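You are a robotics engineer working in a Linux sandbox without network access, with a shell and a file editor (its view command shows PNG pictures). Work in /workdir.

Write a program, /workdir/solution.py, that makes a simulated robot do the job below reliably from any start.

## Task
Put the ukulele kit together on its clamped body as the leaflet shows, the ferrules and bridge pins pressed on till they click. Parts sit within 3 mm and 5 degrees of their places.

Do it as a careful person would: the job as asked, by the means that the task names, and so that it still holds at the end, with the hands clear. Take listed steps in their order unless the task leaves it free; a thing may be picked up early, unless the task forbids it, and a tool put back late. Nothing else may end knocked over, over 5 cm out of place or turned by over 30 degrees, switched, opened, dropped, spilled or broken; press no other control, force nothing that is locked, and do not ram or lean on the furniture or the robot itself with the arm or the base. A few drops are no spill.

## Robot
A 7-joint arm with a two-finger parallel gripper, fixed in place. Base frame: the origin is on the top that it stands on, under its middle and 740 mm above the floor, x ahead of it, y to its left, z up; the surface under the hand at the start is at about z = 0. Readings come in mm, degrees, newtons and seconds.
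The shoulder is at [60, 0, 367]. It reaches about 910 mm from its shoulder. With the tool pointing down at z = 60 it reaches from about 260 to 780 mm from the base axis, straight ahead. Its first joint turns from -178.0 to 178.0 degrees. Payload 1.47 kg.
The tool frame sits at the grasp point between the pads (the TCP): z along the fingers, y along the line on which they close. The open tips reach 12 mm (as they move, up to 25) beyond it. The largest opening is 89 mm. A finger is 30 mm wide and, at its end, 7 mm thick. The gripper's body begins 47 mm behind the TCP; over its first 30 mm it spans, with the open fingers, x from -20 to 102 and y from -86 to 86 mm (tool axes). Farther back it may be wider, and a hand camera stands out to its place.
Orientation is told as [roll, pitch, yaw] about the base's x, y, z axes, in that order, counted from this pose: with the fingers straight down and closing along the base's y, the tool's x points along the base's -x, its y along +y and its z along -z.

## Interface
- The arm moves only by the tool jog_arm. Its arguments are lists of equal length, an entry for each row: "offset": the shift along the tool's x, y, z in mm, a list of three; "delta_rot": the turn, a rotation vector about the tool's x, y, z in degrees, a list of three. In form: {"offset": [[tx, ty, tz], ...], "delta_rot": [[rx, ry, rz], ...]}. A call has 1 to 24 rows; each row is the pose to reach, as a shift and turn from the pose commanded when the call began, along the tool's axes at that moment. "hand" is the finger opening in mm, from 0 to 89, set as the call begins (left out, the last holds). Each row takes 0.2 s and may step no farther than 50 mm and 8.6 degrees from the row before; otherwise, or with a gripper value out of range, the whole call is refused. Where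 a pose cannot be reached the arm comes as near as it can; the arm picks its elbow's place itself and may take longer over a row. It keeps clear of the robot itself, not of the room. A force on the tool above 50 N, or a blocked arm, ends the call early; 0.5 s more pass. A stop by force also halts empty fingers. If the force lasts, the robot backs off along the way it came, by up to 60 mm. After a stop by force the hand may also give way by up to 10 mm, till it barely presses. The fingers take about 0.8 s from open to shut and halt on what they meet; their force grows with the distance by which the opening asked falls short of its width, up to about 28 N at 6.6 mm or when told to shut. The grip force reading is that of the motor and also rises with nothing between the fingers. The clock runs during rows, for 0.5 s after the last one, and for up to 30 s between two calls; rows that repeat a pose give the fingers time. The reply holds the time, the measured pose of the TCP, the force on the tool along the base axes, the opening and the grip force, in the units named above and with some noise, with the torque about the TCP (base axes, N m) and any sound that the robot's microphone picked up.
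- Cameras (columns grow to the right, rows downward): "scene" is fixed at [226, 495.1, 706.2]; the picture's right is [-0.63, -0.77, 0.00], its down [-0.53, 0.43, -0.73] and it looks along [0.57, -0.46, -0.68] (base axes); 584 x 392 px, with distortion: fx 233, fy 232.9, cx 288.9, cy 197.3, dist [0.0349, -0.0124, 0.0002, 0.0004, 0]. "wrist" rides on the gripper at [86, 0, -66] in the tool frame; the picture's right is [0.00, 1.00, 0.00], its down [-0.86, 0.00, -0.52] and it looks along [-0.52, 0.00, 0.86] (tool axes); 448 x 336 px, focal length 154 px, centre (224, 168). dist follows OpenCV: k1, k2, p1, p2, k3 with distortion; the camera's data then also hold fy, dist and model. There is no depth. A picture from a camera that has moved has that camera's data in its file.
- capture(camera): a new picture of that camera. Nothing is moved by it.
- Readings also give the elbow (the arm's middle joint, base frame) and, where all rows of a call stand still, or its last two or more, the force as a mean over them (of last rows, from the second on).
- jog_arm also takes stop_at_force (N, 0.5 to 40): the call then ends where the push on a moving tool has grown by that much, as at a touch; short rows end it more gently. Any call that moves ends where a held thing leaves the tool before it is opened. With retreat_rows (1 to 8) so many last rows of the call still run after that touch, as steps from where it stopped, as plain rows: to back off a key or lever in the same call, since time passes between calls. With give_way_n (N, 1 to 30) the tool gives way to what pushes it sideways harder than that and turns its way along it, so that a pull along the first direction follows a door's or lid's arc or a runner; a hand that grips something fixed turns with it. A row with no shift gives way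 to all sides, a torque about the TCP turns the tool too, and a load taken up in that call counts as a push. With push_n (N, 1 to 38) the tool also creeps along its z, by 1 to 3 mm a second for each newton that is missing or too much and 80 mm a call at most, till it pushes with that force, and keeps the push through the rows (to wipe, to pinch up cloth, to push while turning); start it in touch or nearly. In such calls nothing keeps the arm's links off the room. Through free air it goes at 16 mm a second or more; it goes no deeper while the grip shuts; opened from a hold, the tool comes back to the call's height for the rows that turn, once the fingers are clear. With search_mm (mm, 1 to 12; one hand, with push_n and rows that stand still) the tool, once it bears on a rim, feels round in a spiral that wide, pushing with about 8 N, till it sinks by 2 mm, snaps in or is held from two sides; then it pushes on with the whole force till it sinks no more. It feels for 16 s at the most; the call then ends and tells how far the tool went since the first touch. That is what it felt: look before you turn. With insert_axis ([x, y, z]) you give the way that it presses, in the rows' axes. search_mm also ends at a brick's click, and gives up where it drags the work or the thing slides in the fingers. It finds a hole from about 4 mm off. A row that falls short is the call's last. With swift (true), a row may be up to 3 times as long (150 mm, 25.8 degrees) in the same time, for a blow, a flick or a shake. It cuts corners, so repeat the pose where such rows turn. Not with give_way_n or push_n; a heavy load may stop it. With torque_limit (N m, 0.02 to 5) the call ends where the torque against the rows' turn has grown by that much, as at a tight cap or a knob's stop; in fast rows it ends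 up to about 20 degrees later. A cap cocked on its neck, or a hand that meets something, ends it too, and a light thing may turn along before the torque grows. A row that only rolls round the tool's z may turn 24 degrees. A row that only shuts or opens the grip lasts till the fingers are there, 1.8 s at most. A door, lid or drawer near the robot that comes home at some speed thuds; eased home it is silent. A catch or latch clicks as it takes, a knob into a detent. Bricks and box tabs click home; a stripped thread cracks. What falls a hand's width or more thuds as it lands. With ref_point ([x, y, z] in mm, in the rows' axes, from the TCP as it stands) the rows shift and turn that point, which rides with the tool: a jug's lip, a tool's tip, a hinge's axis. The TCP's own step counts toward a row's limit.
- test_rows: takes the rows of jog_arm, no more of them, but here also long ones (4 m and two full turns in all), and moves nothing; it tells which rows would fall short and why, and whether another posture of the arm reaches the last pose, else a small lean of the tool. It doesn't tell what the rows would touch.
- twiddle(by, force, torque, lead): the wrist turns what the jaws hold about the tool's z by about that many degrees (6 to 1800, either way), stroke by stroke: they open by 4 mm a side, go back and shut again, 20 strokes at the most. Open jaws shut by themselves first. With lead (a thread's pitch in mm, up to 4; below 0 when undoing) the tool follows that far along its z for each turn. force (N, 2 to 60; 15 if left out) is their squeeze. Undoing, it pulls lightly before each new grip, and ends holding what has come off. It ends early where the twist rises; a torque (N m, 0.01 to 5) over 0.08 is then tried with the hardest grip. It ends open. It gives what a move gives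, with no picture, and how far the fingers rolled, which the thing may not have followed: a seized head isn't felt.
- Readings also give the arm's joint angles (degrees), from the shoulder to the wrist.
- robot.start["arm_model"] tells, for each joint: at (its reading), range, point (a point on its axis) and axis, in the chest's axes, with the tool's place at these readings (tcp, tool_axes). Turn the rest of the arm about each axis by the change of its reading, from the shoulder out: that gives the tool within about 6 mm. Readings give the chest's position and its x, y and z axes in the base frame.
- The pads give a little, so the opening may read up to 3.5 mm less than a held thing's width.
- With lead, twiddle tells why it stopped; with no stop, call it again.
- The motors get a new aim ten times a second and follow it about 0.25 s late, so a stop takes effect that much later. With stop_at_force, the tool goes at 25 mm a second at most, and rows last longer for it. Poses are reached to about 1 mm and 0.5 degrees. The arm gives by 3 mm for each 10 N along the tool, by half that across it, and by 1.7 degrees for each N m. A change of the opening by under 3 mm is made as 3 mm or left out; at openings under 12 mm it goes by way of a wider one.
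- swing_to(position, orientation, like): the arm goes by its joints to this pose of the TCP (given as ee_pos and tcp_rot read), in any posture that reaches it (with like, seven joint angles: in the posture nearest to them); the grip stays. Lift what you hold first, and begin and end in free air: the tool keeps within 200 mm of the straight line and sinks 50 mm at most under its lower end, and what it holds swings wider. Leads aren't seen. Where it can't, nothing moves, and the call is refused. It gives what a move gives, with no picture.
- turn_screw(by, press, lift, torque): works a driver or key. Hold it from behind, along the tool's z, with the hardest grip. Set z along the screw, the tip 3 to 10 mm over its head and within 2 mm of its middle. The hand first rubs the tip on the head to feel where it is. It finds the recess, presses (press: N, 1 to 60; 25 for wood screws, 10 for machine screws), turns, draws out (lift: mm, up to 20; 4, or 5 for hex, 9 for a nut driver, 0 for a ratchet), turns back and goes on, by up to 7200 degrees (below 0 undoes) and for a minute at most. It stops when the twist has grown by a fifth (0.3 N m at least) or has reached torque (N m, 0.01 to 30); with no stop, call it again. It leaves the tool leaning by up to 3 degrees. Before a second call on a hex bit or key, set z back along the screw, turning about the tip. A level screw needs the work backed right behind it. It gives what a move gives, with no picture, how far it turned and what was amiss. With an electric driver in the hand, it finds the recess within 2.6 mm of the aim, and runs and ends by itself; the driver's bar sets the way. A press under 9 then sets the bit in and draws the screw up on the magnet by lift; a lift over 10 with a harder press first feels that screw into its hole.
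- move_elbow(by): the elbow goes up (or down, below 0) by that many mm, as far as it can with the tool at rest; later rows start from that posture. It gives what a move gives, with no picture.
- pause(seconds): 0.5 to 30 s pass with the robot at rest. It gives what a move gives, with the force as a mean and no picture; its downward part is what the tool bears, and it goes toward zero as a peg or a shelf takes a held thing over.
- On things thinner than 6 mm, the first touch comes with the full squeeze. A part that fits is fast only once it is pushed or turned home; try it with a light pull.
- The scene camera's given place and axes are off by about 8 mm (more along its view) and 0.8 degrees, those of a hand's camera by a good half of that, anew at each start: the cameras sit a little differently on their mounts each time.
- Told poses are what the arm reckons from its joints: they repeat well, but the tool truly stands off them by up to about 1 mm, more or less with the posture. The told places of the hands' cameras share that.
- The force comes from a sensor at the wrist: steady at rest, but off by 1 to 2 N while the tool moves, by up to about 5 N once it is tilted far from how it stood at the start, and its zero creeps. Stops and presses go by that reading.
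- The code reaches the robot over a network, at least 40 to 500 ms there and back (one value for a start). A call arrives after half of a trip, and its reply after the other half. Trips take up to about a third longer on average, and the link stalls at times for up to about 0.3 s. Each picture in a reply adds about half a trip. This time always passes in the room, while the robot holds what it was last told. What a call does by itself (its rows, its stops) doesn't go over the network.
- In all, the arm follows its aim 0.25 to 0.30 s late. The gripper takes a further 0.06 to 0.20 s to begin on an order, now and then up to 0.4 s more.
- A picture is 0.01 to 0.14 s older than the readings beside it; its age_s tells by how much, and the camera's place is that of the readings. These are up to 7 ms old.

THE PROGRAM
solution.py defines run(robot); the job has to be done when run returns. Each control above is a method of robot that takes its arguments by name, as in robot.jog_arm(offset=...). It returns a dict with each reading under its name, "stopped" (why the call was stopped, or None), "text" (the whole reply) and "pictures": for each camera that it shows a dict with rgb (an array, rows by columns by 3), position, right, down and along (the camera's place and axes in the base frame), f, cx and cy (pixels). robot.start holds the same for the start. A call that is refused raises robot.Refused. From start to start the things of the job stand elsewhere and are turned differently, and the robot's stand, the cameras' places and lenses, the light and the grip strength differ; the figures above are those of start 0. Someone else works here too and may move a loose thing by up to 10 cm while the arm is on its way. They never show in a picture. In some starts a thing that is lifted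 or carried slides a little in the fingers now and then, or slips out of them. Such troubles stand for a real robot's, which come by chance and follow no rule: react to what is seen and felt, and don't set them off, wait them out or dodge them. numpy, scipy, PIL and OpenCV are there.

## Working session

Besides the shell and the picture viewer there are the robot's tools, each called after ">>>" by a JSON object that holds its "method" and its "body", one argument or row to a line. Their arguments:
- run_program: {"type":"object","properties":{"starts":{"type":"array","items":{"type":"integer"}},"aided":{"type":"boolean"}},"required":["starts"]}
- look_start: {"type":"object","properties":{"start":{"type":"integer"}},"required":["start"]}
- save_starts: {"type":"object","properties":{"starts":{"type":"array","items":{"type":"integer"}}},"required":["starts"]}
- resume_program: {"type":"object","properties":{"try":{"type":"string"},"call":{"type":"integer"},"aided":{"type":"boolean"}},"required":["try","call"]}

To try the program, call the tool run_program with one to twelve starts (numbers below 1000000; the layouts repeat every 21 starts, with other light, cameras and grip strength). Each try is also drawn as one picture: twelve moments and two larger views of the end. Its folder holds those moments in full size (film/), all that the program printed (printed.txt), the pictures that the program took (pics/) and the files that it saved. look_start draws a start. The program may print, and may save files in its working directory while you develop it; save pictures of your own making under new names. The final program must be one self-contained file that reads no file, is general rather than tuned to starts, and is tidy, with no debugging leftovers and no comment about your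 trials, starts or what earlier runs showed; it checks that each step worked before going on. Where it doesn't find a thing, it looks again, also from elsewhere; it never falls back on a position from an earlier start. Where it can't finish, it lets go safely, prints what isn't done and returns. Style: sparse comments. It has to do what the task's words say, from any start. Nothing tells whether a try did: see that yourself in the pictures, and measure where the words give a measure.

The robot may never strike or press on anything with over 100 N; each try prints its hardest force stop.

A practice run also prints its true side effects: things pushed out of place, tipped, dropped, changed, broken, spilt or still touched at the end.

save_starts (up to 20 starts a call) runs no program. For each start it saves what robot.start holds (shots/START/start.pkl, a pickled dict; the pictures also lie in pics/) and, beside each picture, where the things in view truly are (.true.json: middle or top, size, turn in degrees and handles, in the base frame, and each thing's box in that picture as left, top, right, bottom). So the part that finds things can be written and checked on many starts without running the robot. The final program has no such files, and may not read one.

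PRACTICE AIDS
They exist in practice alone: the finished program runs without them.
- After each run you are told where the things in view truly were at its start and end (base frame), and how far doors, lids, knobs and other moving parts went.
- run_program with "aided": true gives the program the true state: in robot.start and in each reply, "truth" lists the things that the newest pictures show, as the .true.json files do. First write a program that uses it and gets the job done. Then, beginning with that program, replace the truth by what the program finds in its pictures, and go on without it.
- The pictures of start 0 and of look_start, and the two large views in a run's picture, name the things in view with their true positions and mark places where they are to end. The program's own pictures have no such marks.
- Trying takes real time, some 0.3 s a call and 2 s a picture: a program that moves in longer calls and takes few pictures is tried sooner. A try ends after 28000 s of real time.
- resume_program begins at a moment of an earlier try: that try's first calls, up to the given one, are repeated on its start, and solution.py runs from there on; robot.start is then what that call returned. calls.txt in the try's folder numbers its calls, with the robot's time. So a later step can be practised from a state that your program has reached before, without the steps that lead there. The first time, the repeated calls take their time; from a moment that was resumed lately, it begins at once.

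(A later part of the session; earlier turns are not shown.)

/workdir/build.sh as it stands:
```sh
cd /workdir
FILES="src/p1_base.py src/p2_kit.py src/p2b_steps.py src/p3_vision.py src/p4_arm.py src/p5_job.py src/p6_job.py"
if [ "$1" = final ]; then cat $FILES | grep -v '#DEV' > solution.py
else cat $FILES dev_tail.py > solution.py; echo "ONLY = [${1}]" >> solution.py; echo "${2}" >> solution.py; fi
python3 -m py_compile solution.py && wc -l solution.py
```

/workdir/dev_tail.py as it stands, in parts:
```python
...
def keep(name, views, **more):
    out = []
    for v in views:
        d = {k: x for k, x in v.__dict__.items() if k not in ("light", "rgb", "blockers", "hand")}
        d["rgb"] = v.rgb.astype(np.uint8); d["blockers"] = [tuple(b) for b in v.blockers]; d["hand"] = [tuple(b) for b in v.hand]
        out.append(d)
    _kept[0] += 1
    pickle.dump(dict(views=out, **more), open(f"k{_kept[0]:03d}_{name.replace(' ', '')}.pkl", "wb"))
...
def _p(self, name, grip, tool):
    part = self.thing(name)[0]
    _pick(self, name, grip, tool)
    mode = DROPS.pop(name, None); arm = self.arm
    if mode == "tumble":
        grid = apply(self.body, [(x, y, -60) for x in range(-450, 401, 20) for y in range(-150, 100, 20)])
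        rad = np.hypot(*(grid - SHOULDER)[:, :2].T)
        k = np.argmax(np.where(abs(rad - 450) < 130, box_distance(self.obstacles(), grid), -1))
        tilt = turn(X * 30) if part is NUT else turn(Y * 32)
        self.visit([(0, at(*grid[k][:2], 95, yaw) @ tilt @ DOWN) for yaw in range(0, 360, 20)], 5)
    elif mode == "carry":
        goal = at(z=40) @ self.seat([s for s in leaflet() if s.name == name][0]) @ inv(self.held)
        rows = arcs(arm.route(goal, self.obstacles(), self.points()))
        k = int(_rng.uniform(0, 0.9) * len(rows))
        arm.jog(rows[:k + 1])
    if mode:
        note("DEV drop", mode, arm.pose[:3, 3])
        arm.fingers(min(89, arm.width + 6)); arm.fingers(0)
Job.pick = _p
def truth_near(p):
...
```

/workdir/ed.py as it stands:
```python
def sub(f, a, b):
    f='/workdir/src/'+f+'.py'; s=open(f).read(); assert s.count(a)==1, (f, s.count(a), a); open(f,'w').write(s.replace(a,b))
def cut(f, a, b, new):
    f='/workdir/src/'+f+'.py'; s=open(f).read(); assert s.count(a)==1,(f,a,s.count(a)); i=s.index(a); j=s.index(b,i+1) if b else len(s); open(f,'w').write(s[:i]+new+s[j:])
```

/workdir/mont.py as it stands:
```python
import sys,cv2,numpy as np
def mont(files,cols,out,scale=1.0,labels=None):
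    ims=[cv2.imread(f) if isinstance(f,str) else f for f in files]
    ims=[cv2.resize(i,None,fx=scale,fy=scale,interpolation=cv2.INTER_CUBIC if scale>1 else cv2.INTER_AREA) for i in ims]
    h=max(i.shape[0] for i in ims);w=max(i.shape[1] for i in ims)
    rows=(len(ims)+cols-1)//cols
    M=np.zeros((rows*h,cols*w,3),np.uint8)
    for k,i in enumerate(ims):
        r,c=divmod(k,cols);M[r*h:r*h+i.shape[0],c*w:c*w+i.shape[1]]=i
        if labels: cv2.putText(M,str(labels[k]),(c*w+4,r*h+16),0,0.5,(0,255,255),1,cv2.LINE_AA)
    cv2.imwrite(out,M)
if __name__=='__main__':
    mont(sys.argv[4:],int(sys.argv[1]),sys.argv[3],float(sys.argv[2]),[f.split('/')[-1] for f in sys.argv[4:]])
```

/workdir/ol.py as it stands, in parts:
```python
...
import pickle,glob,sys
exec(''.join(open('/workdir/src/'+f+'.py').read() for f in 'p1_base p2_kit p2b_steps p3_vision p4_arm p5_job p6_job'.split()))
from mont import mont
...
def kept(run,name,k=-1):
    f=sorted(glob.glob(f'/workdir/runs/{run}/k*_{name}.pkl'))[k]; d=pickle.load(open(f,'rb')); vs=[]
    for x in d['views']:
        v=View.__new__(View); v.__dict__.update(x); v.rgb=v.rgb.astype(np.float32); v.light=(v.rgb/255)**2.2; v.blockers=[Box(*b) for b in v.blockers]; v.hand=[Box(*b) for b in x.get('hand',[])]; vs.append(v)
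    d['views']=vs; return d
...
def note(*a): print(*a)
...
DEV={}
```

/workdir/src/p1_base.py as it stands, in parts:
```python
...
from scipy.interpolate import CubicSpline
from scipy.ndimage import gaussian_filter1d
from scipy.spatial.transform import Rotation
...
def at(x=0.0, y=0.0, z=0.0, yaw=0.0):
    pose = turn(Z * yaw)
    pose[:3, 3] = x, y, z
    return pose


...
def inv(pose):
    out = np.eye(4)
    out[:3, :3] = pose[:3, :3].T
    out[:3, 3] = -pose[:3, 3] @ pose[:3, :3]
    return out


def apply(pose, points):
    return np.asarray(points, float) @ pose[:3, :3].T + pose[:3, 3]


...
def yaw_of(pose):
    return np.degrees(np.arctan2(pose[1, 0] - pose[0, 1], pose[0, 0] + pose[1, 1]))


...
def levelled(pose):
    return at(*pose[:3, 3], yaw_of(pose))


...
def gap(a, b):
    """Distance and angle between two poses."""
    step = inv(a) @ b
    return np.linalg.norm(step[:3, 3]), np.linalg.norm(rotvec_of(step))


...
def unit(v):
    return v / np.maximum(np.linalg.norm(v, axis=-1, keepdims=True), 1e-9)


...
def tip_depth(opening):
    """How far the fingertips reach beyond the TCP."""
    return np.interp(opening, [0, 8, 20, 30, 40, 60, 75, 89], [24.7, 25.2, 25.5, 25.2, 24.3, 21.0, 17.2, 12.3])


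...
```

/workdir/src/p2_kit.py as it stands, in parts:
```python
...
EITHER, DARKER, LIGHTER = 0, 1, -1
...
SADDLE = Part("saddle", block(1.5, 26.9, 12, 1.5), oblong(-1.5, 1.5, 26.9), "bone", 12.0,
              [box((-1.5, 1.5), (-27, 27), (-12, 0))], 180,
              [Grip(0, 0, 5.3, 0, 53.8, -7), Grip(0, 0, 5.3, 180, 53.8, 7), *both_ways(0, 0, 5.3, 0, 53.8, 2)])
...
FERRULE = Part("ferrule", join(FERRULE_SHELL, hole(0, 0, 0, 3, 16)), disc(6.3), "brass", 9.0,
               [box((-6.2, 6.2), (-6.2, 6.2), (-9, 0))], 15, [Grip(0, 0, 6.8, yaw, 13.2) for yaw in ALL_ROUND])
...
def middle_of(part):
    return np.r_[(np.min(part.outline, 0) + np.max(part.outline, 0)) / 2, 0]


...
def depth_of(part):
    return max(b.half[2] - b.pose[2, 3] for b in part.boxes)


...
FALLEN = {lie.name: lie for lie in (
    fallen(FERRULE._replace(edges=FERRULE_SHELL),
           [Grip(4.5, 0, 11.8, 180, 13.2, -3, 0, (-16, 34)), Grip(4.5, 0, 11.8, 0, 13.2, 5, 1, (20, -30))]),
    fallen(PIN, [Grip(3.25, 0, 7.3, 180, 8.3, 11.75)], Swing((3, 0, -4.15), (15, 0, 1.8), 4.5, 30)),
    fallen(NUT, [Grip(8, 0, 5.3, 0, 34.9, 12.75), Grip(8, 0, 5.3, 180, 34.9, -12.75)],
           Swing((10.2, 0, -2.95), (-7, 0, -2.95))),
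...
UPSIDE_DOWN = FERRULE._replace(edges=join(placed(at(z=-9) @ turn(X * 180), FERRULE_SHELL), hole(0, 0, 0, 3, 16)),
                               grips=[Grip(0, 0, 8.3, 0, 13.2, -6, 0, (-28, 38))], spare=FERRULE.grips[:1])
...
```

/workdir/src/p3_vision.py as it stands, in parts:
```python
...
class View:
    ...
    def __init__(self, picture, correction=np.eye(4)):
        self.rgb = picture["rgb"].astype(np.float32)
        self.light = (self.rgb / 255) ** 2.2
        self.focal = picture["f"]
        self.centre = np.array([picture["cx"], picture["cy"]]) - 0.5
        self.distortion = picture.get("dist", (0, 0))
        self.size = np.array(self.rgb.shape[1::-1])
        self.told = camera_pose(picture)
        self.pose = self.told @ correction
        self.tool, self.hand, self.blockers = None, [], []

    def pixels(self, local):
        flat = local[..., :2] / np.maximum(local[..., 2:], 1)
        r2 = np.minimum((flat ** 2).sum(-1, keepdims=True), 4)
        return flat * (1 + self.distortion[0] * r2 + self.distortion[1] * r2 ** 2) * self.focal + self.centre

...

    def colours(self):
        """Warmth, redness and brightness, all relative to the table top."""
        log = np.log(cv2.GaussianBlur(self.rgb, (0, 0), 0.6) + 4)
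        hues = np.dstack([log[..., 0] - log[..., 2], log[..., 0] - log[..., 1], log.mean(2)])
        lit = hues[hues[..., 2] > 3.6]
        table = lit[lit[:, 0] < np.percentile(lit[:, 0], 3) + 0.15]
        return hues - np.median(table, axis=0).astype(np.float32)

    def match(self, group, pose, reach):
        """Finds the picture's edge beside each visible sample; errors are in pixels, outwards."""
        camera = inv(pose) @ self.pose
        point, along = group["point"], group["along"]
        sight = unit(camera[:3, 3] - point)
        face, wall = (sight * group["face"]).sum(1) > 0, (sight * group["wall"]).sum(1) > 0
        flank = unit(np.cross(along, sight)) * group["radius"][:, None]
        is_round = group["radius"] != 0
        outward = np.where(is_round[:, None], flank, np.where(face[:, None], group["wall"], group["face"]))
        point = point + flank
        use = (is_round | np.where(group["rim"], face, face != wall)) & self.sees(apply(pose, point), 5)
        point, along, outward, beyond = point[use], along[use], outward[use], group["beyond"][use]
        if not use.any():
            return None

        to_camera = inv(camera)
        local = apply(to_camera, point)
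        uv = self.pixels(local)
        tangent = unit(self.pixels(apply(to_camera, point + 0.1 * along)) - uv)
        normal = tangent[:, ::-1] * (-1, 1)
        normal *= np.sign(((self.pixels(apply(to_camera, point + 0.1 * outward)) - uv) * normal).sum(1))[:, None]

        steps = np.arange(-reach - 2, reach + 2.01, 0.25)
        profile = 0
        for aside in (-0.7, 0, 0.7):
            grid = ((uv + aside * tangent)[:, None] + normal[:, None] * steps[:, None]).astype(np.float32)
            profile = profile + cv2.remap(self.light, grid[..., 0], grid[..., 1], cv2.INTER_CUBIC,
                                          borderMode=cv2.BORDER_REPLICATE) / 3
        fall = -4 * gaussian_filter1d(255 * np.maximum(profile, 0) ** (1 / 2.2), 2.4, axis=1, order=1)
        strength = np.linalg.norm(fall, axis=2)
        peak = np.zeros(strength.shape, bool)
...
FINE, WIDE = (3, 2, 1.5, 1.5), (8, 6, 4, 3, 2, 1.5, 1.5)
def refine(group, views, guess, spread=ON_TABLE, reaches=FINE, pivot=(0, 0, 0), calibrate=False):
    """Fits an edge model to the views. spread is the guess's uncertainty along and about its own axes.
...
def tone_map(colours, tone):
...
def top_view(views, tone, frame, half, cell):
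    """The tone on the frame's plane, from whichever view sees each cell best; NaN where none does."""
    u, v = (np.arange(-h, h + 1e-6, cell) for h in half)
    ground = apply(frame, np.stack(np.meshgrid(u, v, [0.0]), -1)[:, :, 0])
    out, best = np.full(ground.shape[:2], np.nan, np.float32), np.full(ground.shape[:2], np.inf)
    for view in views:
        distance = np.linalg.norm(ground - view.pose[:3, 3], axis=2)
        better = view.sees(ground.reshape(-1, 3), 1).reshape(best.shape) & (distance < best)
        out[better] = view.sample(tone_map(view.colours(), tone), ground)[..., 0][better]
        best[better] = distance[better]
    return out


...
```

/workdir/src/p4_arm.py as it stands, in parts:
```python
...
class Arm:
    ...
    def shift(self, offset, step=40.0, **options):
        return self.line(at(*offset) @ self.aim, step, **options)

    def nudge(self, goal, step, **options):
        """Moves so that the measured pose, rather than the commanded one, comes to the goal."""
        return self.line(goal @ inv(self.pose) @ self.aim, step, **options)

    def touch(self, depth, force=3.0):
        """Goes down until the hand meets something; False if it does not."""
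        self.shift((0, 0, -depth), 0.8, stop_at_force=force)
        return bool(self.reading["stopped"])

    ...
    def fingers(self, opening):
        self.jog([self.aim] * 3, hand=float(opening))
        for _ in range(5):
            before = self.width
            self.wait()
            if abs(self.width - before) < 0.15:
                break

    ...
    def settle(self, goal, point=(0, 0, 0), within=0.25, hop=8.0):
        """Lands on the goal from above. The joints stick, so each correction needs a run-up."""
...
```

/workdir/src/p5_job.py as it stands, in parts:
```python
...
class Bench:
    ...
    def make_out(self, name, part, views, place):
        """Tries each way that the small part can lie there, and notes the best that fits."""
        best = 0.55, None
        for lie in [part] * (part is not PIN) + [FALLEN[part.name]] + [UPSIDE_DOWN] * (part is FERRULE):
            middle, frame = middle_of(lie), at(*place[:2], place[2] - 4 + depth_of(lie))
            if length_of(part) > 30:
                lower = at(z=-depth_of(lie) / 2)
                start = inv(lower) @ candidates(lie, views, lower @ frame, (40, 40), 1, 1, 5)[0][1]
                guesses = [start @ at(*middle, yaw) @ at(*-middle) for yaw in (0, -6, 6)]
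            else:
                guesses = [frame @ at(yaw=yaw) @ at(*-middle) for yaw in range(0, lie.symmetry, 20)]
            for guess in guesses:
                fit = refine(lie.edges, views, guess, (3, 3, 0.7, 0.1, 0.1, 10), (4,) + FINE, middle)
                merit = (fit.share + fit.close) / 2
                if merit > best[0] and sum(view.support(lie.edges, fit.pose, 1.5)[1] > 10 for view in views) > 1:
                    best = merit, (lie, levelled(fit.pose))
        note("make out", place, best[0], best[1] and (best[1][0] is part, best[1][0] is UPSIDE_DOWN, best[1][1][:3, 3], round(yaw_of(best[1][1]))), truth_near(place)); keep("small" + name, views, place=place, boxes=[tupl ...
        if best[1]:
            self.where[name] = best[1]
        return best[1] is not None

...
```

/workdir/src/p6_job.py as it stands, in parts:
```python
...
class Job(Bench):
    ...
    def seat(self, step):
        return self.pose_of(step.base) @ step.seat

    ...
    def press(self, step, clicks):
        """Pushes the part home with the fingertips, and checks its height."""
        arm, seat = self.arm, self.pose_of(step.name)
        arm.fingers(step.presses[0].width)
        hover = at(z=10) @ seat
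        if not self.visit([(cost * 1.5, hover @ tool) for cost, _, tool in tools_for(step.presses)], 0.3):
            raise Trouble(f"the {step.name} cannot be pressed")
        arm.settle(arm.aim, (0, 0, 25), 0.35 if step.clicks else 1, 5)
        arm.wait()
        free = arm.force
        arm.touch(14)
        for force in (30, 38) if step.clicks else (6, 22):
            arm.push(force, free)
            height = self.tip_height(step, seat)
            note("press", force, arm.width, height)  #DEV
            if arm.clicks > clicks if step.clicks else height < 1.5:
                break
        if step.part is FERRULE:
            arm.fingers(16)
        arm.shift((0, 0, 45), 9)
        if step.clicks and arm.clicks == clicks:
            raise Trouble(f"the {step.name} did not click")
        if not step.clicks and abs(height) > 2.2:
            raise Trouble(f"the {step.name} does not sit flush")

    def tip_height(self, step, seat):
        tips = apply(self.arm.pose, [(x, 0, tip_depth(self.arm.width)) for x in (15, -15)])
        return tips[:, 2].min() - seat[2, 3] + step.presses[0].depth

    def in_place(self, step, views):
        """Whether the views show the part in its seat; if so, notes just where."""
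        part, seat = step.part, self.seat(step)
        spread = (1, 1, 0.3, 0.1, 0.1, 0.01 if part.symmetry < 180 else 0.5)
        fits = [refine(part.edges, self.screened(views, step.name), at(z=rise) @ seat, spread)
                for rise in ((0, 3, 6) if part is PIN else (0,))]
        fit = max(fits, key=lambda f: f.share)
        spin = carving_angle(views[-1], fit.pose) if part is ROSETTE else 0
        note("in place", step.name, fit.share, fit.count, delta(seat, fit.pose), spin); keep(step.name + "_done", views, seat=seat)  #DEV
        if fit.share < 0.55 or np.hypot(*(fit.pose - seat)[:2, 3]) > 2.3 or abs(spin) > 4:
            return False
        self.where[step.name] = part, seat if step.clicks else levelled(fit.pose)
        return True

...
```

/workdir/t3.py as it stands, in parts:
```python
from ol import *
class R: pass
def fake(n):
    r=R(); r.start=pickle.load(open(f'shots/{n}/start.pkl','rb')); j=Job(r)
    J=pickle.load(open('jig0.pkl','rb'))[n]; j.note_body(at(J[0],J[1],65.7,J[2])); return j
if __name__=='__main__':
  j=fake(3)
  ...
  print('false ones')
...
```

View /workdir/v/a.png

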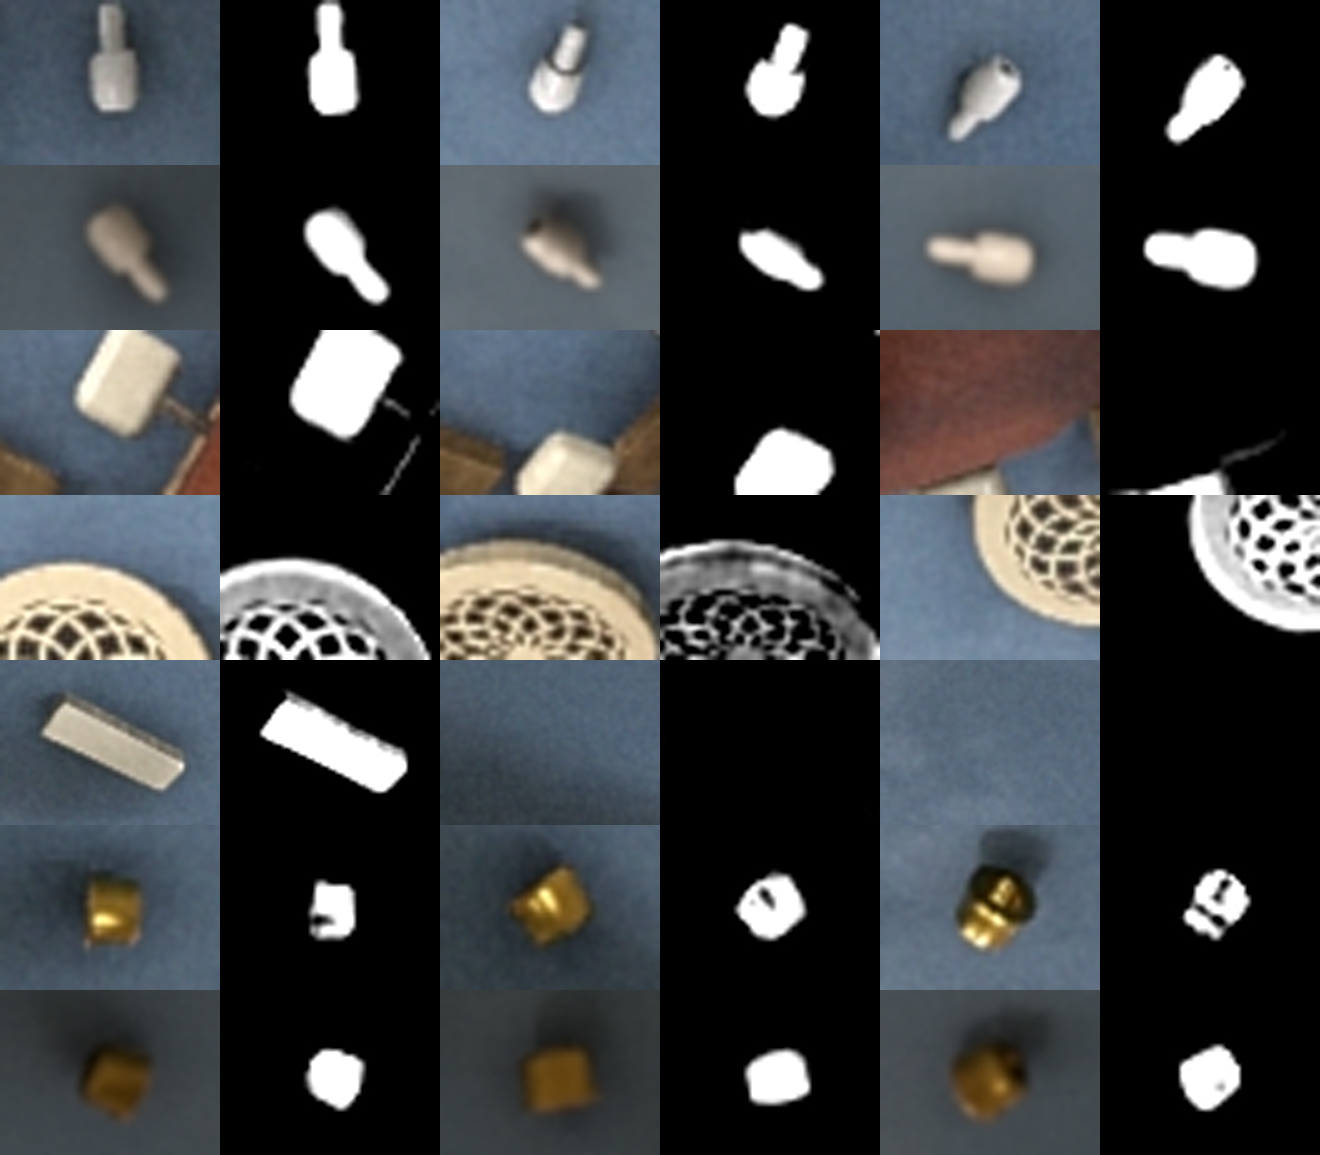

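```bash
cd /workdir; python3 - <<'E'
from ed import *
sub('p3_vision','''    def match(self, group, pose, reach):
        """Finds the picture's edge beside each visible sample; errors are in pixels, outwards."""
''','''    def trace(self, group, pose):
        """The visible samples: their points, what lies beyond, their pixels and outward normals in the picture."""
''')
sub('p3_vision','''        if not use.any():
            return None

        to_camera = inv(camera)
        local = apply(to_camera, point)
        uv = self.pixels(local)
        tangent = unit(self.pixels(apply(to_camera, point + 0.1 * along)) - uv)
        normal = tangent[:, ::-1] * (-1, 1)
        normal *= np.sign(((self.pixels(apply(to_camera, point + 0.1 * outward)) - uv) * normal).sum(1))[:, None]

''','''        uv, ahead, beside = (self.pixels(apply(inv(camera), point + 0.1 * way)) for way in (0, along, outward))
        normal = unit(ahead - uv)[:, ::-1] * (-1, 1)
        return point, beyond, uv, normal * np.sign(((beside - uv) * normal).sum(1))[:, None]

    def contrast(self, group, pose, tone):
        """How much more of the tone there is just inside the model's outline than just outside."""
        _, beyond, uv, normal = self.trace(group, pose)
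        uv, normal = uv[beyond == EITHER], normal[beyond == EITHER]
        if len(uv) < 10:
            return np.nan
        inside, outside = (map_coordinates(self.tone(tone), (uv + way * normal).T[::-1], order=1) for way in (-1.5, 2))
        return np.mean(inside - outside)

    def match(self, group, pose, reach):
        """Finds the picture's edge beside each visible sample; errors are in pixels, outwards."""
        point, beyond, uv, normal = self.trace(group, pose)
        if not len(point):
            return None
        camera, tangent = inv(pose) @ self.pose, normal[:, ::-1] * (-1, 1)
        local = apply(inv(camera), point)
''')
cut('p3_vision','    def colours(self):','    def trace','''    def tone(self, name):
        """How much each pixel looks like that material, by its colour relative to the table top."""
        if name not in self.tones:
            log = np.log(cv2.GaussianBlur(self.rgb, (0, 0), 0.6) + 4)
            hues = np.dstack([log[..., 0] - log[..., 2], log[..., 0] - log[..., 1], log.mean(2)])
            lit = hues[hues[..., 2] > min(3.6, np.median(hues[..., 2]) - 0.01)]
            table = lit[lit[:, 0] < np.percentile(lit[:, 0], 3) + 0.15]
            self.tones[name] = tone_map(hues - np.median(table, axis=0).astype(np.float32), name)
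        return self.tones[name]

''')
sub('p3_vision','self.tool, self.hand, self.blockers = None, [], []','self.tool, self.hand, self.blockers, self.tones = None, [], [], {}')
sub('p3_vision','tone_map(view.colours(), tone)','view.tone(tone)')
sub('p1_base','import gaussian_filter1d','import gaussian_filter1d, map_coordinates')
cut('p5_job','''                fit = refine(lie.edges, views, guess, (3, 3''','''        note("make out"''','''                fit = refine(lie.edges, views, guess, (3, 3, 0.3, 0.1, 0.1, 10), (4,) + FINE, middle)
                contrasts = np.array([view.contrast(lie.edges, fit.pose, lie.tone) for view in views])
                if (contrasts > 0.25).sum() > 1:
                    merit = (fit.share + fit.close) / 4 + np.nanmean(contrasts) / 2
                    if DEV.get("verbose"): note("      ", lie is part, lie is UPSIDE_DOWN, round(yaw_of(fit.pose)), round(merit, 2), round(fit.share, 2), round(fit.close, 2), contrasts)  #DEV
                    best = max(best, (merit, (lie, levelled(fit.pose))), key=lambda option: option[0])
''')
sub('p5_job','best = 0.55, None','best = 0.5, None')
sub('p6_job','''        arm.fingers(0)
        note("closed"''','''        if part is FALLEN.get(part.name) and arm.touch(6, 1.5):
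            note("floor", self.tip_level() + part.lies_at - pose[2, 3], arm.force)  #DEV
            pose = at(*pose[:2, 3], self.tip_level() + part.lies_at, yaw_of(pose))
            arm.shift((0, 0, 4))
        arm.nudge(pose @ tool, 2)
        arm.fingers(0)
        note("closed"''')
cut('p6_job','    def tip_height','    def in_place','''    def tip_level(self):
        return apply(self.arm.pose, [(x, 0, tip_depth(self.arm.width)) for x in (15, -15)])[:, 2].min()

''')
sub('p6_job','self.tip_height(step, seat)','self.tip_level() - seat[2, 3] + step.presses[0].depth')
sub('p6_job','''            arm.shift((0, 0, 4))
        arm.nudge(pose @ tool, 2)
''','''        if gap(arm.pose, pose @ tool)[0] > 0.4 and part is FALLEN.get(part.name):
            arm.settle(pose @ tool, within=0.6, hop=3)
''')
E
sed -i 's/v.light=(v.rgb\/255)\*\*2.2;/v.light=(v.rgb\/255)**2.2; v.tones={};/' ol.py; sed -i 's/"light", "rgb", "blockers", "hand")/"light", "rgb", "blockers", "hand", "tones")/' dev_tail.py
time python3 t3.py | cut -c1-140
```

```text
make out [ 182.63 -365.78    4.  ] 0.5885568658510844 (False, False, array([ 190.26, -343.9 ,    6.57]), 176) None
make out [ 124.93 -343.71    4.  ] 0.8552578687667847 (False, False, array([ 120.51, -343.76,    8.9 ]), 4) None
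make out [166.89 564.26   4.  ] 0.7787921951626832 (False, False, array([173.  , 567.21,   8.9 ]), -143) None
[50.0, -370.0, 5.0] 0 make out [  51. -369.    4.] 0.5167753652828495 (False, False, array([  53.83, -372.15,   10.54]), 150) None
[165.0, -370.0, 6.0] 90 make out [ 166. -369.    4.] 0.5098072206828652 (False, False, array([ 161.27, -367.77,   10.83]), -27) None
[324.0, -412.0, 6.0] 90 make out [ 325. -411.    4.] 0.5249640516391615 (False, False, array([ 320.13, -410.61,   10.81]), -18) None
[265.0, 679.0, 5.0] 180 make out [266. 680.   4.] 0.5526006032120098 (True, False, array([264.49, 679.94,   9.07]), 0) None
[241.0, -260.0, 5.0] 0 make out [ 242. -259.    4.] 0.6250213926075069 (True, False, array([ 241.1 , -259.98,    9.04]), 16) None
[366.0, -304.0, 6.0] 90 make out [ 367. -303.    4.] 0.5691691491662002 (False, False, array([ 369.83, -305.6 ,   10.94]), 145) None
[237.0, -324.0, 3.0] 90 make out [ 238. -323.    4.] 0.5 None None
[359.0, -378.0, 6.0] 0 make out [ 360. -377.    4.] 0.8441431468396675 (True, False, array([ 358.91, -378.61,   11.97]), 141) None
false ones
make out [ 199.6 -118.2   13. ] 0.5 None None
make out [ 250.33 -229.61    4.  ] 0.5 None None
make out [  16.45 -499.73    4.  ] 0.5 None None
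make out [137.91 464.2   13.  ] 0.5 None None
make out [159.91 456.2   17.  ] 0.5 None None
make out [137.91 464.2   13.  ] 0.5 None None
make out [119.91 450.2   13.  ] 0.5 None None
make out [139.91 464.2   13.  ] 0.5 None None
make out [159.91 456.2   17.  ] 0.5 None None
make out [121.82 424.34  13.  ] 0.5 None None
make out [123.82 424.34  17.  ] 0.5 None None
make out [321.82 442.34   4.  ] 0.5 None None
make out [368.12 120.46   4.  ] 0.5 None None
ferrule [1, 1]
bridge pin [6]
nut [5, 5]
saddle [5, 5]
inv [1]
real	0m23.061s
user	0m23.120s
sys	0m0.094s
```

```bash
cd /workdir; python3 - <<'E'
from ed import *
sub('p5_job','(3, 3, 0.3, 0.1, 0.1, 10)','(3, 3, 0.05, 0.05, 0.05, 10)')
sub('p5_job','(contrasts > 0.25).sum() > 1','(contrasts > 0.2).sum() > 1')
sub('p5_job','(fit.share + fit.close) / 4 + np.nanmean(contrasts) / 2','(fit.share + fit.close) / 2')
sub('p5_job','best = 0.5, None','best = 0.4, None')
E
cat > t4.py <<'E'
from t3 import *
import ol
j=fake(3); DEV['verbose']=1
log=[]; ol.note=lambda *a: log.append(a)
def go(p,vs,pl,label):
    log.clear(); j.make_out('x',p,vs,pl); seen=set(); print(label,log[-1][3])
    for a in sorted(log[:-1],key=lambda a:-a[4]):
        k=(a[1],a[2],round(a[3]/45)%8)
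        if k not in seen and len(seen)<3: seen.add(k); print('    ',*a[1:])
d=kept('019_start3','smallsaddle',0); go(SADDLE,d['views'],d['place'],'saddle')
for run,n,p in [('016_start3',f'lieferrule{k}',FERRULE) for k in (1,2,3,4)]+[('016_start8',f'lieferrule{k}',FERRULE) for k in (1,2)]:
    d=kept(run,n)
    for sel in ((1,2,3),(3,4,5)) if len(d['views'])>2 else ((0,1),):
        go(p,[d['views'][i] for i in sel],np.r_[d['truth']['centre'][:2],4]+(1,1,0),(d['truth']['centre'],d['truth']['tilt']))
E
python3 t4.py | cut -c1-130
```

```text
saddle (False, False, array([ 189.84, -344.2 ,    7.47]), 176)
     False False 176 0.56 0.82 0.3 [0.39 0.03 0.98]
([50.0, -370.0, 5.0], 0) (True, False, array([  49.58, -369.79,    9.  ]), 15)
     True False 15 0.68 0.82 0.54 [0.35 0.28 0.38]
     False False 149 0.57 0.68 0.46 [0.34 0.53 0.37]
     False False -131 0.54 0.68 0.39 [0.42 0.34 0.33]
([50.0, -370.0, 5.0], 0) (True, False, array([  49.77, -369.87,    8.99]), 14)
     True False 14 0.76 0.86 0.65 [0.39 0.14 0.31]
     False False -38 0.57 0.67 0.48 [0.36 0.23 0.45]
     False False 164 0.55 0.65 0.46 [0.24 0.28 0.42]
([165.0, -370.0, 6.0], 90) (False, False, array([ 161.31, -367.72,   10.8 ]), -27)
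     False False -27 0.7 0.84 0.55 [0.21 0.32 0.44]
     False False 154 0.61 0.73 0.48 [0.32 0.36 0.47]
     False False -137 0.51 0.59 0.44 [0.39 0.26 0.39]
([165.0, -370.0, 6.0], 90) (False, False, array([ 169.14, -371.53,   10.8 ]), 156)
     False False 156 0.69 0.76 0.62 [0.44 0.48 0.4 ]
     False False -27 0.66 0.77 0.56 [0.34 0.42 0.42]
     False False -137 0.55 0.65 0.45 [0.47 0.46 0.22]
([324.0, -412.0, 6.0], 90) (False, False, array([ 319.88, -410.45,   10.8 ]), -16)
     False False -16 0.58 0.72 0.44 [0.38 0.43 0.58]
     False False -23 0.55 0.68 0.41 [0.38 0.45 0.64]
     False False 160 0.52 0.67 0.37 [0.52 0.4  0.65]
([324.0, -412.0, 6.0], 90) (False, False, array([ 319.93, -410.51,   10.81]), -23)
     False False -23 0.69 0.8 0.57 [0.61 0.34 0.41]
     False False -22 0.66 0.77 0.56 [0.6  0.33 0.4 ]
     False False 56 0.57 0.7 0.44 [0.53 0.37 0.31]
([265.0, 679.0, 5.0], 180) (False, False, array([258.8 , 682.03,  10.8 ]), -15)
     False False -15 0.56 0.69 0.44 [0.23 0.46]
     True False 0 0.52 0.61 0.43 [0.28 0.88]
     False False 102 0.52 0.65 0.39 [0.22 0.47]
([241.0, -260.0, 5.0], 0) (True, False, array([ 241.1 , -259.98,    9.  ]), 16)
     True False 16 0.78 0.85 0.71 [0.4  0.32 0.7 ]
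     False False 175 0.55 0.63 0.47 [0.36 0.71 0.59]
     False False -106 0.54 0.68 0.39 [0.53 0.33 0.66]
([241.0, -260.0, 5.0], 0) (True, False, array([ 241.36, -259.51,    8.99]), 20)
     True False 20 0.8 0.88 0.73 [0.69 0.31 0.46]
     False False 77 0.58 0.67 0.49 [0.65 0.58 0.47]
     False False 6 0.55 0.62 0.48 [0.53 0.35 0.49]
([366.0, -304.0, 6.0], 90) (False, False, array([ 369.84, -305.59,   10.8 ]), 144)
     False False 143 0.73 0.78 0.67 [0.38 0.36 0.51]
     False False -38 0.63 0.71 0.55 [0.26 0.46 0.48]
     False False 72 0.48 0.6 0.35 [0.37 0.27 0.42]
([366.0, -304.0, 6.0], 90) (False, False, array([ 369.59, -306.24,   10.8 ]), 143)
     False False 143 0.68 0.77 0.59 [0.54 0.37 0.36]
     False False -34 0.62 0.76 0.48 [0.52 0.4  0.27]
     False False 56 0.51 0.61 0.41 [0.41 0.3  0.16]
```

```bash
cd /workdir; python3 - <<'E'
from ed import *
sub('p2_kit','return max(b.half[2] - b.pose[2, 3] for b in part.boxes)','return max(np.abs(b.pose[2, :3]) @ b.half - b.pose[2, 3] for b in part.boxes)')
sub('p3_vision','for way in (-1.5, 2))','for way in (-2, 2))')
sub('p5_job','(contrasts > 0.2).sum() > 1','(contrasts > 0.18).sum() > 1')
E
python3 t4.py | cut -c1-130 | awk 'NR<=200' | grep -A2 "^[s(]" | grep -v "^--"; python3 t3.py | cut -c1-100 | grep -v "None None" | head -4
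```

```text
saddle (False, False, array([ 179.97, -341.81,    3.01]), -4)
     False False -4 0.82 0.89 0.76 [0.98 0.86 0.99]
([50.0, -370.0, 5.0], 0) (True, False, array([  49.58, -369.79,    9.  ]), 15)
     True False 15 0.68 0.82 0.54 [0.55 0.53 0.43]
     False False -126 0.54 0.66 0.43 [0.48 0.42 0.41]
([50.0, -370.0, 5.0], 0) (True, False, array([  49.77, -369.87,    8.99]), 14)
     True False 14 0.76 0.86 0.65 [0.46 0.27 0.61]
     False False -72 0.57 0.65 0.5 [0.28 0.36 0.64]
([165.0, -370.0, 6.0], 90) (False, False, array([ 169.38, -371.84,   12.5 ]), 155)
     False False 155 0.69 0.84 0.54 [0.43 0.55 0.62]
     False False -27 0.64 0.77 0.51 [0.35 0.49 0.6 ]
([165.0, -370.0, 6.0], 90) (False, False, array([ 169.53, -371.38,   12.49]), 156)
     False False 156 0.65 0.78 0.51 [0.58 0.67 0.58]
     False False -27 0.63 0.76 0.5 [0.49 0.68 0.63]
([324.0, -412.0, 6.0], 90) (False, False, array([ 328.39, -414.32,   12.5 ]), 158)
     False False 158 0.54 0.6 0.49 [0.6  0.59 0.7 ]
     False False -18 0.52 0.65 0.4 [0.55 0.61 0.67]
([324.0, -412.0, 6.0], 90) (False, False, array([ 320.12, -410.02,   12.5 ]), -20)
     False False -20 0.65 0.75 0.55 [0.67 0.44 0.55]
     False False -23 0.63 0.8 0.46 [0.69 0.5  0.58]
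([265.0, 679.0, 5.0], 180) (False, True, array([264.51, 679.96,   9.  ]), -47)
     False True -47 0.84 0.91 0.76 [0.29 0.8 ]
     False False -109 0.56 0.7 0.43 [0.27 0.55]
([241.0, -260.0, 5.0], 0) (True, False, array([ 241.1 , -259.98,    9.  ]), 16)
     True False 16 0.78 0.85 0.71 [0.64 0.59 0.76]
     False False -104 0.55 0.71 0.39 [0.62 0.52 0.73]
([241.0, -260.0, 5.0], 0) (True, False, array([ 241.36, -259.51,    8.99]), 20)
     True False 20 0.8 0.88 0.73 [0.76 0.6  0.74]
     False False 77 0.54 0.67 0.4 [0.68 0.59 0.6 ]
([366.0, -304.0, 6.0], 90) (False, False, array([ 369.79, -305.69,   12.5 ]), 144)
     False False 144 0.7 0.77 0.62 [0.42 0.57 0.58]
     False False -38 0.6 0.7 0.51 [0.33 0.56 0.56]
([366.0, -304.0, 6.0], 90) (False, False, array([ 369.83, -305.35,   12.5 ]), 147)
     False False 146 0.67 0.76 0.59 [0.58 0.66 0.51]
     False False -36 0.59 0.66 0.51 [0.56 0.6  0.4 ]
make out [ 182.63 -365.78    4.  ] 0.8203703703703704 (False, False, array([ 179.97, -341.81,    3.0
make out [ 124.93 -343.71    4.  ] 0.5360824742268041 (False, False, array([ 114.16, -343.58,    8.1
make out [166.89 564.26   4.  ] 0.7452830188679245 (False, False, array([173.33, 566.92,   8.15]), -
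[50.0, -370.0, 5.0] 0 make out [  51. -369.    4.] 0.6832061068702291 (True, False, array([  49.58, 
```

```bash
cd /workdir; python3 - <<'E'
from ed import *
sub('p5_job','(fit.share + fit.close) / 2','(fit.share + fit.close + np.nanmean(contrasts)) / 3')
sub('p5_job','best = 0.4, None','best = 0.48, None')
E
python3 t4.py | cut -c1-130 | grep -A2 "^[s(]" | grep -v "^--" | cut -c1-60 | paste - - - | cut -c1-170; python3 t3.py | cut -c1-100 | grep -v "None None" | cut -c1-130 | sed -n '1,3p;10,30p'
```

```text
saddle (False, False, array([ 179.97, -341.81,    3.01]), -4	     False False -4 0.86 0.89 0.76 [0.98 0.86 0.99]	([50.0, -370.0, 5.0], 0) (True, False, array([  49.58, -3
     True False 15 0.62 0.82 0.54 [0.55 0.53 0.43]	     False False -109 0.52 0.73 0.34 [0.53 0.38 0.51]	([50.0, -370.0, 5.0], 0) (True, False, array([  49.77, -369.
     True False 14 0.65 0.86 0.65 [0.46 0.27 0.61]	     False False -72 0.53 0.65 0.5 [0.28 0.36 0.64]	([165.0, -370.0, 6.0], 90) (False, False, array([ 169.38, -3
     False False 155 0.64 0.84 0.54 [0.43 0.55 0.62]	     False False -27 0.59 0.77 0.51 [0.35 0.49 0.6 ]	([165.0, -370.0, 6.0], 90) (False, False, array([ 169.53, -3
     False False 156 0.63 0.78 0.51 [0.58 0.67 0.58]	     False False -27 0.62 0.76 0.5 [0.49 0.68 0.63]	([324.0, -412.0, 6.0], 90) (False, False, array([ 328.39, -4
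     False False 158 0.57 0.6 0.49 [0.6  0.59 0.7 ]	     False False -24 0.56 0.65 0.38 [0.6  0.64 0.7 ]	([324.0, -412.0, 6.0], 90) (False, False, array([ 320.49, -4
     False False -20 0.62 0.75 0.55 [0.67 0.44 0.55]	     False False -23 0.62 0.8 0.46 [0.69 0.5  0.58]	([265.0, 679.0, 5.0], 180) (False, True, array([264.51, 679.
     False True -47 0.74 0.91 0.76 [0.29 0.8 ]	     True False 0 0.57 0.61 0.43 [0.42 0.9 ]	([241.0, -260.0, 5.0], 0) (True, False, array([ 241.1 , -259
     True False 16 0.74 0.85 0.71 [0.64 0.59 0.76]	     False False 151 0.57 0.65 0.44 [0.56 0.59 0.7 ]	([241.0, -260.0, 5.0], 0) (True, False, array([ 241.36, -259
     True False 20 0.77 0.88 0.73 [0.76 0.6  0.74]	     False False 77 0.57 0.67 0.4 [0.68 0.59 0.6 ]	([366.0, -304.0, 6.0], 90) (False, False, array([ 369.79, -3
     False False 144 0.64 0.77 0.62 [0.42 0.57 0.58]	     False False -37 0.57 0.67 0.54 [0.33 0.58 0.57]	([366.0, -304.0, 6.0], 90) (False, False, array([ 369.86, -3
     False False 146 0.64 0.76 0.59 [0.58 0.66 0.51]	     False False -36 0.56 0.66 0.51 [0.56 0.6  0.4 ]	
make out [ 182.63 -365.78    4.  ] 0.8605416180175028 (False, False, array([ 179.97, -341.81,    3.0
make out [ 124.93 -343.71    4.  ] 0.5407420250604738 (False, False, array([ 136.46, -341.31,    8.1
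make out [166.89 564.26   4.  ] 0.7517268533976572 (False, False, array([173.33, 566.92,   8.15]), -
[359.0, -378.0, 6.0] 0 make out [ 360. -377.    4.] 0.848502569780575 (True, False, array([ 358.91, 
false ones
make out [137.91 464.2   13.  ] 0.5099849422131816 (False, False, array([148.18, 462.31,  17.14]), 1
make out [121.82 424.34  13.  ] 0.4828165756619495 (False, False, array([130.8 , 417.81,  17.14]), 1
ferrule [1, 1]
bridge pin [6]
nut [5, 5]
saddle [5, 5]
inv [1]
```

```bash
cd /workdir; python3 - <<'E'
from ed import *
sub('p5_job','middle, frame = middle_of(lie), at(','middle, frame = lie.boxes[0].pose[:3, 3] * (1, 1, 0), at(')
sub('p5_job','best = 0.48, None','best = 0.53, None')
E
python3 t3.py | cut -c1-130 | grep -v "None None" | sed -n '1,30p' | cut -c1-125; sh build.sh '"neck","ferrule 1","ferrule 2","fretboard","nut","bridge","bridge pin 1","bridge pin 2","saddle"' 'DROPS.update({k:"tumble" for k in ("ferrule 1","ferrule 2","nut","bridge pin 1","bridge pin 2","saddle")}); ATTEMPTS=3; DEV["short"]=1'
```

```text
make out [ 182.63 -365.78    4.  ] 0.8605416180175028 (False, False, array([ 179.97, -341.81,    3.01]), -4) None
make out [ 124.93 -343.71    4.  ] 0.8110498322380914 (False, False, array([ 120.85, -343.5 ,    8.15]), 4) None
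make out [166.89 564.26   4.  ] 0.7497459601306314 (False, False, array([173.27, 566.97,   8.15]), -143) None
[50.0, -370.0, 5.0] 0 make out [  51. -369.    4.] 0.622681316831943 (True, False, array([  49.58, -369.79,    9.  ]), 15) No
[165.0, -370.0, 6.0] 90 make out [ 166. -369.    4.] 0.6362022767222024 (False, False, array([ 169.38, -371.84,   12.5 ]), 15
[324.0, -412.0, 6.0] 90 make out [ 325. -411.    4.] 0.5720981829534701 (False, False, array([ 328.39, -414.32,   12.5 ]), 15
[265.0, 679.0, 5.0] 180 make out [266. 680.   4.] 0.7373823270653234 (False, True, array([264.51, 679.96,   9.  ]), -47) None
[241.0, -260.0, 5.0] 0 make out [ 242. -259.    4.] 0.7403753525731521 (True, False, array([ 241.1 , -259.98,    9.  ]), 16) 
[366.0, -304.0, 6.0] 90 make out [ 367. -303.    4.] 0.6439614184503633 (False, False, array([ 369.79, -305.69,   12.5 ]), 14
[359.0, -378.0, 6.0] 0 make out [ 360. -377.    4.] 0.848502569780575 (True, False, array([ 358.91, -378.61,   12.  ]), 141) 
false ones
ferrule [1, 1]
bridge pin [6]
nut [5, 5]
saddle [5, 5]
inv [1]
1821 solution.py
```

>>> {"method": "run_program", "body": {
  "starts": [3,8,5,7],
  "aided": true
}}

```text
start 3: the program ran to its end; ended at 3326 s after 2101 calls; force stops 0; side effects: none; picture: runs/020_start3/film.png
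truly, at the start (base frame, mm): ukulele neck middle [365.0, 373.0, 31.0], turned -89.0 degrees; fretboard middle [189.0, 250.0, 15.0], turned -94.0 degrees; bridge middle [51.0, 444.0, 5.0], turned -18.0 degrees; carved rosette middle [143.0, 438.0, 6.0], turned -57.0 degrees; bone nut middle [425.0, -268.0, 18.0], turned -25.0 degrees; bone saddle middle [459.0, -284.0, 19.0], turned -25.0 degrees; brass ferrule middle [364.0, -218.0, 18.0], turned -115.0 degrees; brass ferrule middle [347.0, -254.0, 18.0], turned -115.0 degrees; brass ferrule middle [397.0, -233.0, 18.0], turned -115.0 degrees; brass ferrule middle [380.0, -269.0, 18.0], turned -115.0 degrees; leaflet middle [585.0, 216.0, 133.0], turned -85.0 degrees; neck rest middle [365.0, 370.0, 14.0], turned -89.0 degrees
truly, at the end (base frame, mm): ukulele neck middle [280.0, 260.0, 51.0], turned -90.0 degrees; fretboard middle [280.0, 188.0, 69.0], turned -90.0 degrees; bridge middle [280.0, -59.0, 71.0], turned -90.0 degrees; carved rosette middle [143.0, 438.0, 6.0], turned -57.0 degrees; bone nut middle [343.0, -343.0, 3.0], turned -30.0 degrees; bone saddle middle [64.0, -341.0, 2.0], turned -2.0 degrees; brass ferrule middle [397.0, -233.0, 18.0], turned -115.0 degrees; brass ferrule middle [380.0, -269.0, 18.0], turned -115.0 degrees; parts holder middle [372.0, -244.0, 8.0], turned -115.0 degrees
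ferrule 1 - it slipped out of the fingers
ferrule 1 - the arm could not get there
ferrule 2 - it slipped out of the fingers
nut - it slipped out of the fingers
nut - the nut could not be taken the right way up
nut - the nut could not be taken the right way up
bridge pin 1 - it slipped out of the fingers
bridge pin 1 - the bridge pin 1 did not click
bridge pin 1 - the bridge pin 1 is not where it was
bridge pin 2 - it slipped out of the fingers
bridge pin 2 - the bridge pin 2 is not held as it should be
bridge pin 2 - the bridge pin 2 is not held as it should be
saddle - it slipped out of the fingers
saddle - the fingers did not get hold of the saddle
saddle - the fingers did not get hold of the saddle
failed: ['nut', 'bridge pin 1', 'bridge pin 2', 'saddle']

start 8: the program ran to its end; ended at 1685 s after 1025 calls; force stops 0; side effects: none; picture: runs/020_start8/film.png
truly, at the start (base frame, mm): ukulele neck middle [395.0, 526.0, 31.0], turned -92.0 degrees; fretboard middle [127.0, 379.0, 15.0], turned -94.0 degrees; bridge middle [143.0, 561.0, 5.0], turned -30.0 degrees; carved rosette middle [230.0, 633.0, 6.0], turned -124.0 degrees; bone nut middle [454.0, -109.0, 18.0], turned -4.0 degrees; bone saddle middle [492.0, -111.0, 19.0], turned -4.0 degrees; brass ferrule middle [380.0, -83.0, 18.0], turned -94.0 degrees; brass ferrule middle [377.0, -123.0, 18.0], turned -94.0 degrees; brass ferrule middle [415.0, -86.0, 18.0], turned -94.0 degrees; brass ferrule middle [413.0, -126.0, 18.0], turned -94.0 degrees; neck rest middle [395.0, 523.0, 14.0], turned -92.0 degrees
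truly, at the end (base frame, mm): ukulele neck middle [280.0, 361.0, 51.0], turned -90.0 degrees; fretboard middle [279.0, 289.0, 69.0], turned -90.0 degrees; bridge middle [280.0, 41.0, 71.0], turned -90.0 degrees; carved rosette middle [230.0, 634.0, 6.0], turned -124.0 degrees; bone nut middle [93.0, 408.0, 3.0], turned 48.0 degrees; bone saddle middle [492.0, -111.0, 19.0], turned -4.0 degrees; brass ferrule middle [264.0, 290.0, 76.0], turned -17.0 degrees; brass ferrule middle [263.0, 485.0, 64.0], turned -162.0 degrees; brass ferrule middle [416.0, -86.0, 18.0], turned -94.0 degrees; bridge pin middle [430.0, -239.0, 4.0], turned -90.0 degrees; brass ferrule middle [413.0, -126.0, 18.0], turned -94.0 degrees; mug middle [620.0, -290.0, 48.0], turned 0.0 degrees; parts holder middle [396.0, -105.0, 8.0], turned -94.0 degrees
ferrule 1 - it slipped out of the fingers
ferrule 1 - the ferrule 1 was not found
ferrule 1 - the ferrule 1 was not found
ferrule 2 - it slipped out of the fingers
nut - it slipped out of the fingers
nut - the fingers did not get hold of the nut
nut - the fingers did not get hold of the nut
bridge pin 1 - it slipped out of the fingers
bridge pin 1 - the bridge pin 1 was not found
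bridge pin 1 - the bridge pin 1 is not where it was
bridge pin 2 - it slipped out of the fingers
bridge pin 2 - there is no room to turn the bridge pin upright
bridge pin 2 - the bridge pin 2 is not held as it should be
saddle - the saddle cannot be reached
saddle - the saddle cannot be reached
saddle - the saddle cannot be reached
failed: ['ferrule 1', 'nut', 'bridge pin 1', 'bridge pin 2', 'saddle']

start 5: the program ran to its end; ended at 2849 s after 1834 calls; force stops 0; side effects: none; picture: runs/020_start5/film.png
truly, at the start (base frame, mm): ukulele neck middle [646.0, -381.0, 31.0], turned 178.0 degrees; fretboard middle [472.0, -101.0, 15.0], turned 172.0 degrees; bridge middle [718.0, -85.0, 5.0], turned -53.0 degrees; carved rosette middle [670.0, -182.0, 6.0], turned -151.0 degrees; bone nut middle [69.0, -389.0, 18.0], turned -89.0 degrees; bone saddle middle [70.0, -427.0, 19.0], turned -89.0 degrees; brass ferrule middle [89.0, -313.0, 18.0], turned -179.0 degrees; brass ferrule middle [89.0, -349.0, 18.0], turned -179.0 degrees; brass ferrule middle [49.0, -349.0, 18.0], turned -179.0 degrees; fretboard rest middle [473.0, -101.0, 6.0], turned 172.0 degrees
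truly, at the end (base frame, mm): ukulele neck middle [560.0, -279.0, 51.0], turned -180.0 degrees; fretboard middle [488.0, -280.0, 69.0], turned -180.0 degrees; bridge middle [241.0, -280.0, 71.0], turned -180.0 degrees; carved rosette middle [670.0, -182.0, 6.0], turned -151.0 degrees; bone nut middle [506.0, -197.0, 3.0], turned -31.0 degrees; bone saddle middle [-41.0, -402.0, 2.0], turned -176.0 degrees; brass ferrule middle [684.0, -296.0, 64.0], turned -158.0 degrees; brass ferrule middle [683.0, -262.0, 64.0], turned 144.0 degrees; brass ferrule middle [89.0, -349.0, 18.0], turned -179.0 degrees; brass ferrule middle [49.0, -349.0, 18.0], turned -179.0 degrees; parts holder middle [69.0, -331.0, 8.0], turned -179.0 degrees; mug middle [-90.0, -620.0, 48.0], turned -90.0 degrees
ferrule 1 - it slipped out of the fingers
ferrule 2 - it slipped out of the fingers
ferrule 2 - the ferrule 2 was not found
nut - it slipped out of the fingers
nut - the nut could not be taken the right way up
nut - the nut could not be taken the right way up
bridge pin 1 - it slipped out of the fingers
bridge pin 1 - the fingers met something on the way to the bridge pin 1
bridge pin 1 - the fingers met something on the way to the bridge pin 1
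bridge pin 2 - it slipped out of the fingers
bridge pin 2 - the bridge pin 2 is not held as it should be
bridge pin 2 - the bridge pin 2 is not held as it should be
saddle - it slipped out of the fingers
saddle - the fingers met something on the way to the saddle
saddle - the fingers met something on the way to the saddle
failed: ['nut', 'bridge pin 1', 'bridge pin 2', 'saddle']

start 7: the program ran to its end; ended at 1930 s after 1057 calls; force stops 0; side effects: none; picture: runs/020_start7/film.png
truly, at the start (base frame, mm): ukulele neck middle [411.0, 487.0, 31.0], turned -88.0 degrees; fretboard middle [96.0, 330.0, 15.0], turned -87.0 degrees; bridge middle [183.0, 613.0, 5.0], turned 3.0 degrees; carved rosette middle [265.0, 643.0, 6.0], turned -73.0 degrees; bone nut middle [374.0, -156.0, 18.0], turned -18.0 degrees; bone saddle middle [411.0, -167.0, 19.0], turned -18.0 degrees; brass ferrule middle [308.0, -113.0, 18.0], turned -108.0 degrees; brass ferrule middle [296.0, -151.0, 18.0], turned -108.0 degrees; brass ferrule middle [342.0, -124.0, 18.0], turned -108.0 degrees; brass ferrule middle [330.0, -162.0, 18.0], turned -108.0 degrees; leaflet middle [592.0, 198.0, 133.0], turned -92.0 degrees; neck rest middle [411.0, 484.0, 14.0], turned -88.0 degrees
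truly, at the end (base frame, mm): ukulele neck middle [280.0, 361.0, 51.0], turned -90.0 degrees; fretboard middle [280.0, 289.0, 69.0], turned -90.0 degrees; bridge middle [279.0, 41.0, 71.0], turned -90.0 degrees; carved rosette middle [265.0, 643.0, 6.0], turned -73.0 degrees; bone nut middle [341.0, 430.0, 3.0], turned 129.0 degrees; bone saddle middle [174.0, 570.0, 2.0], turned 176.0 degrees; brass ferrule middle [263.0, 485.0, 64.0], turned 45.0 degrees; brass ferrule middle [342.0, -124.0, 18.0], turned -108.0 degrees; brass ferrule middle [330.0, -162.0, 18.0], turned -108.0 degrees; neck rest middle [411.0, 484.0, 14.0], turned -88.0 degrees; fretboard rest middle [96.0, 331.0, 6.0], turned -87.0 degrees
ferrule 1 - it slipped out of the fingers
ferrule 1 - the ferrule 1 cannot be reached
ferrule 1 - the ferrule 1 cannot be reached
ferrule 2 - it slipped out of the fingers
nut - it slipped out of the fingers
nut - it slipped out of the fingers
nut - the nut cannot be reached
bridge pin 1 - it slipped out of the fingers
bridge pin 2 - it slipped out of the fingers
bridge pin 2 - the bridge pin 2 is not held as it should be
saddle - it slipped out of the fingers
saddle - the fingers met something on the way to the saddle
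saddle - the fingers did not get hold of the saddle
failed: ['ferrule 1', 'nut', 'saddle']
```

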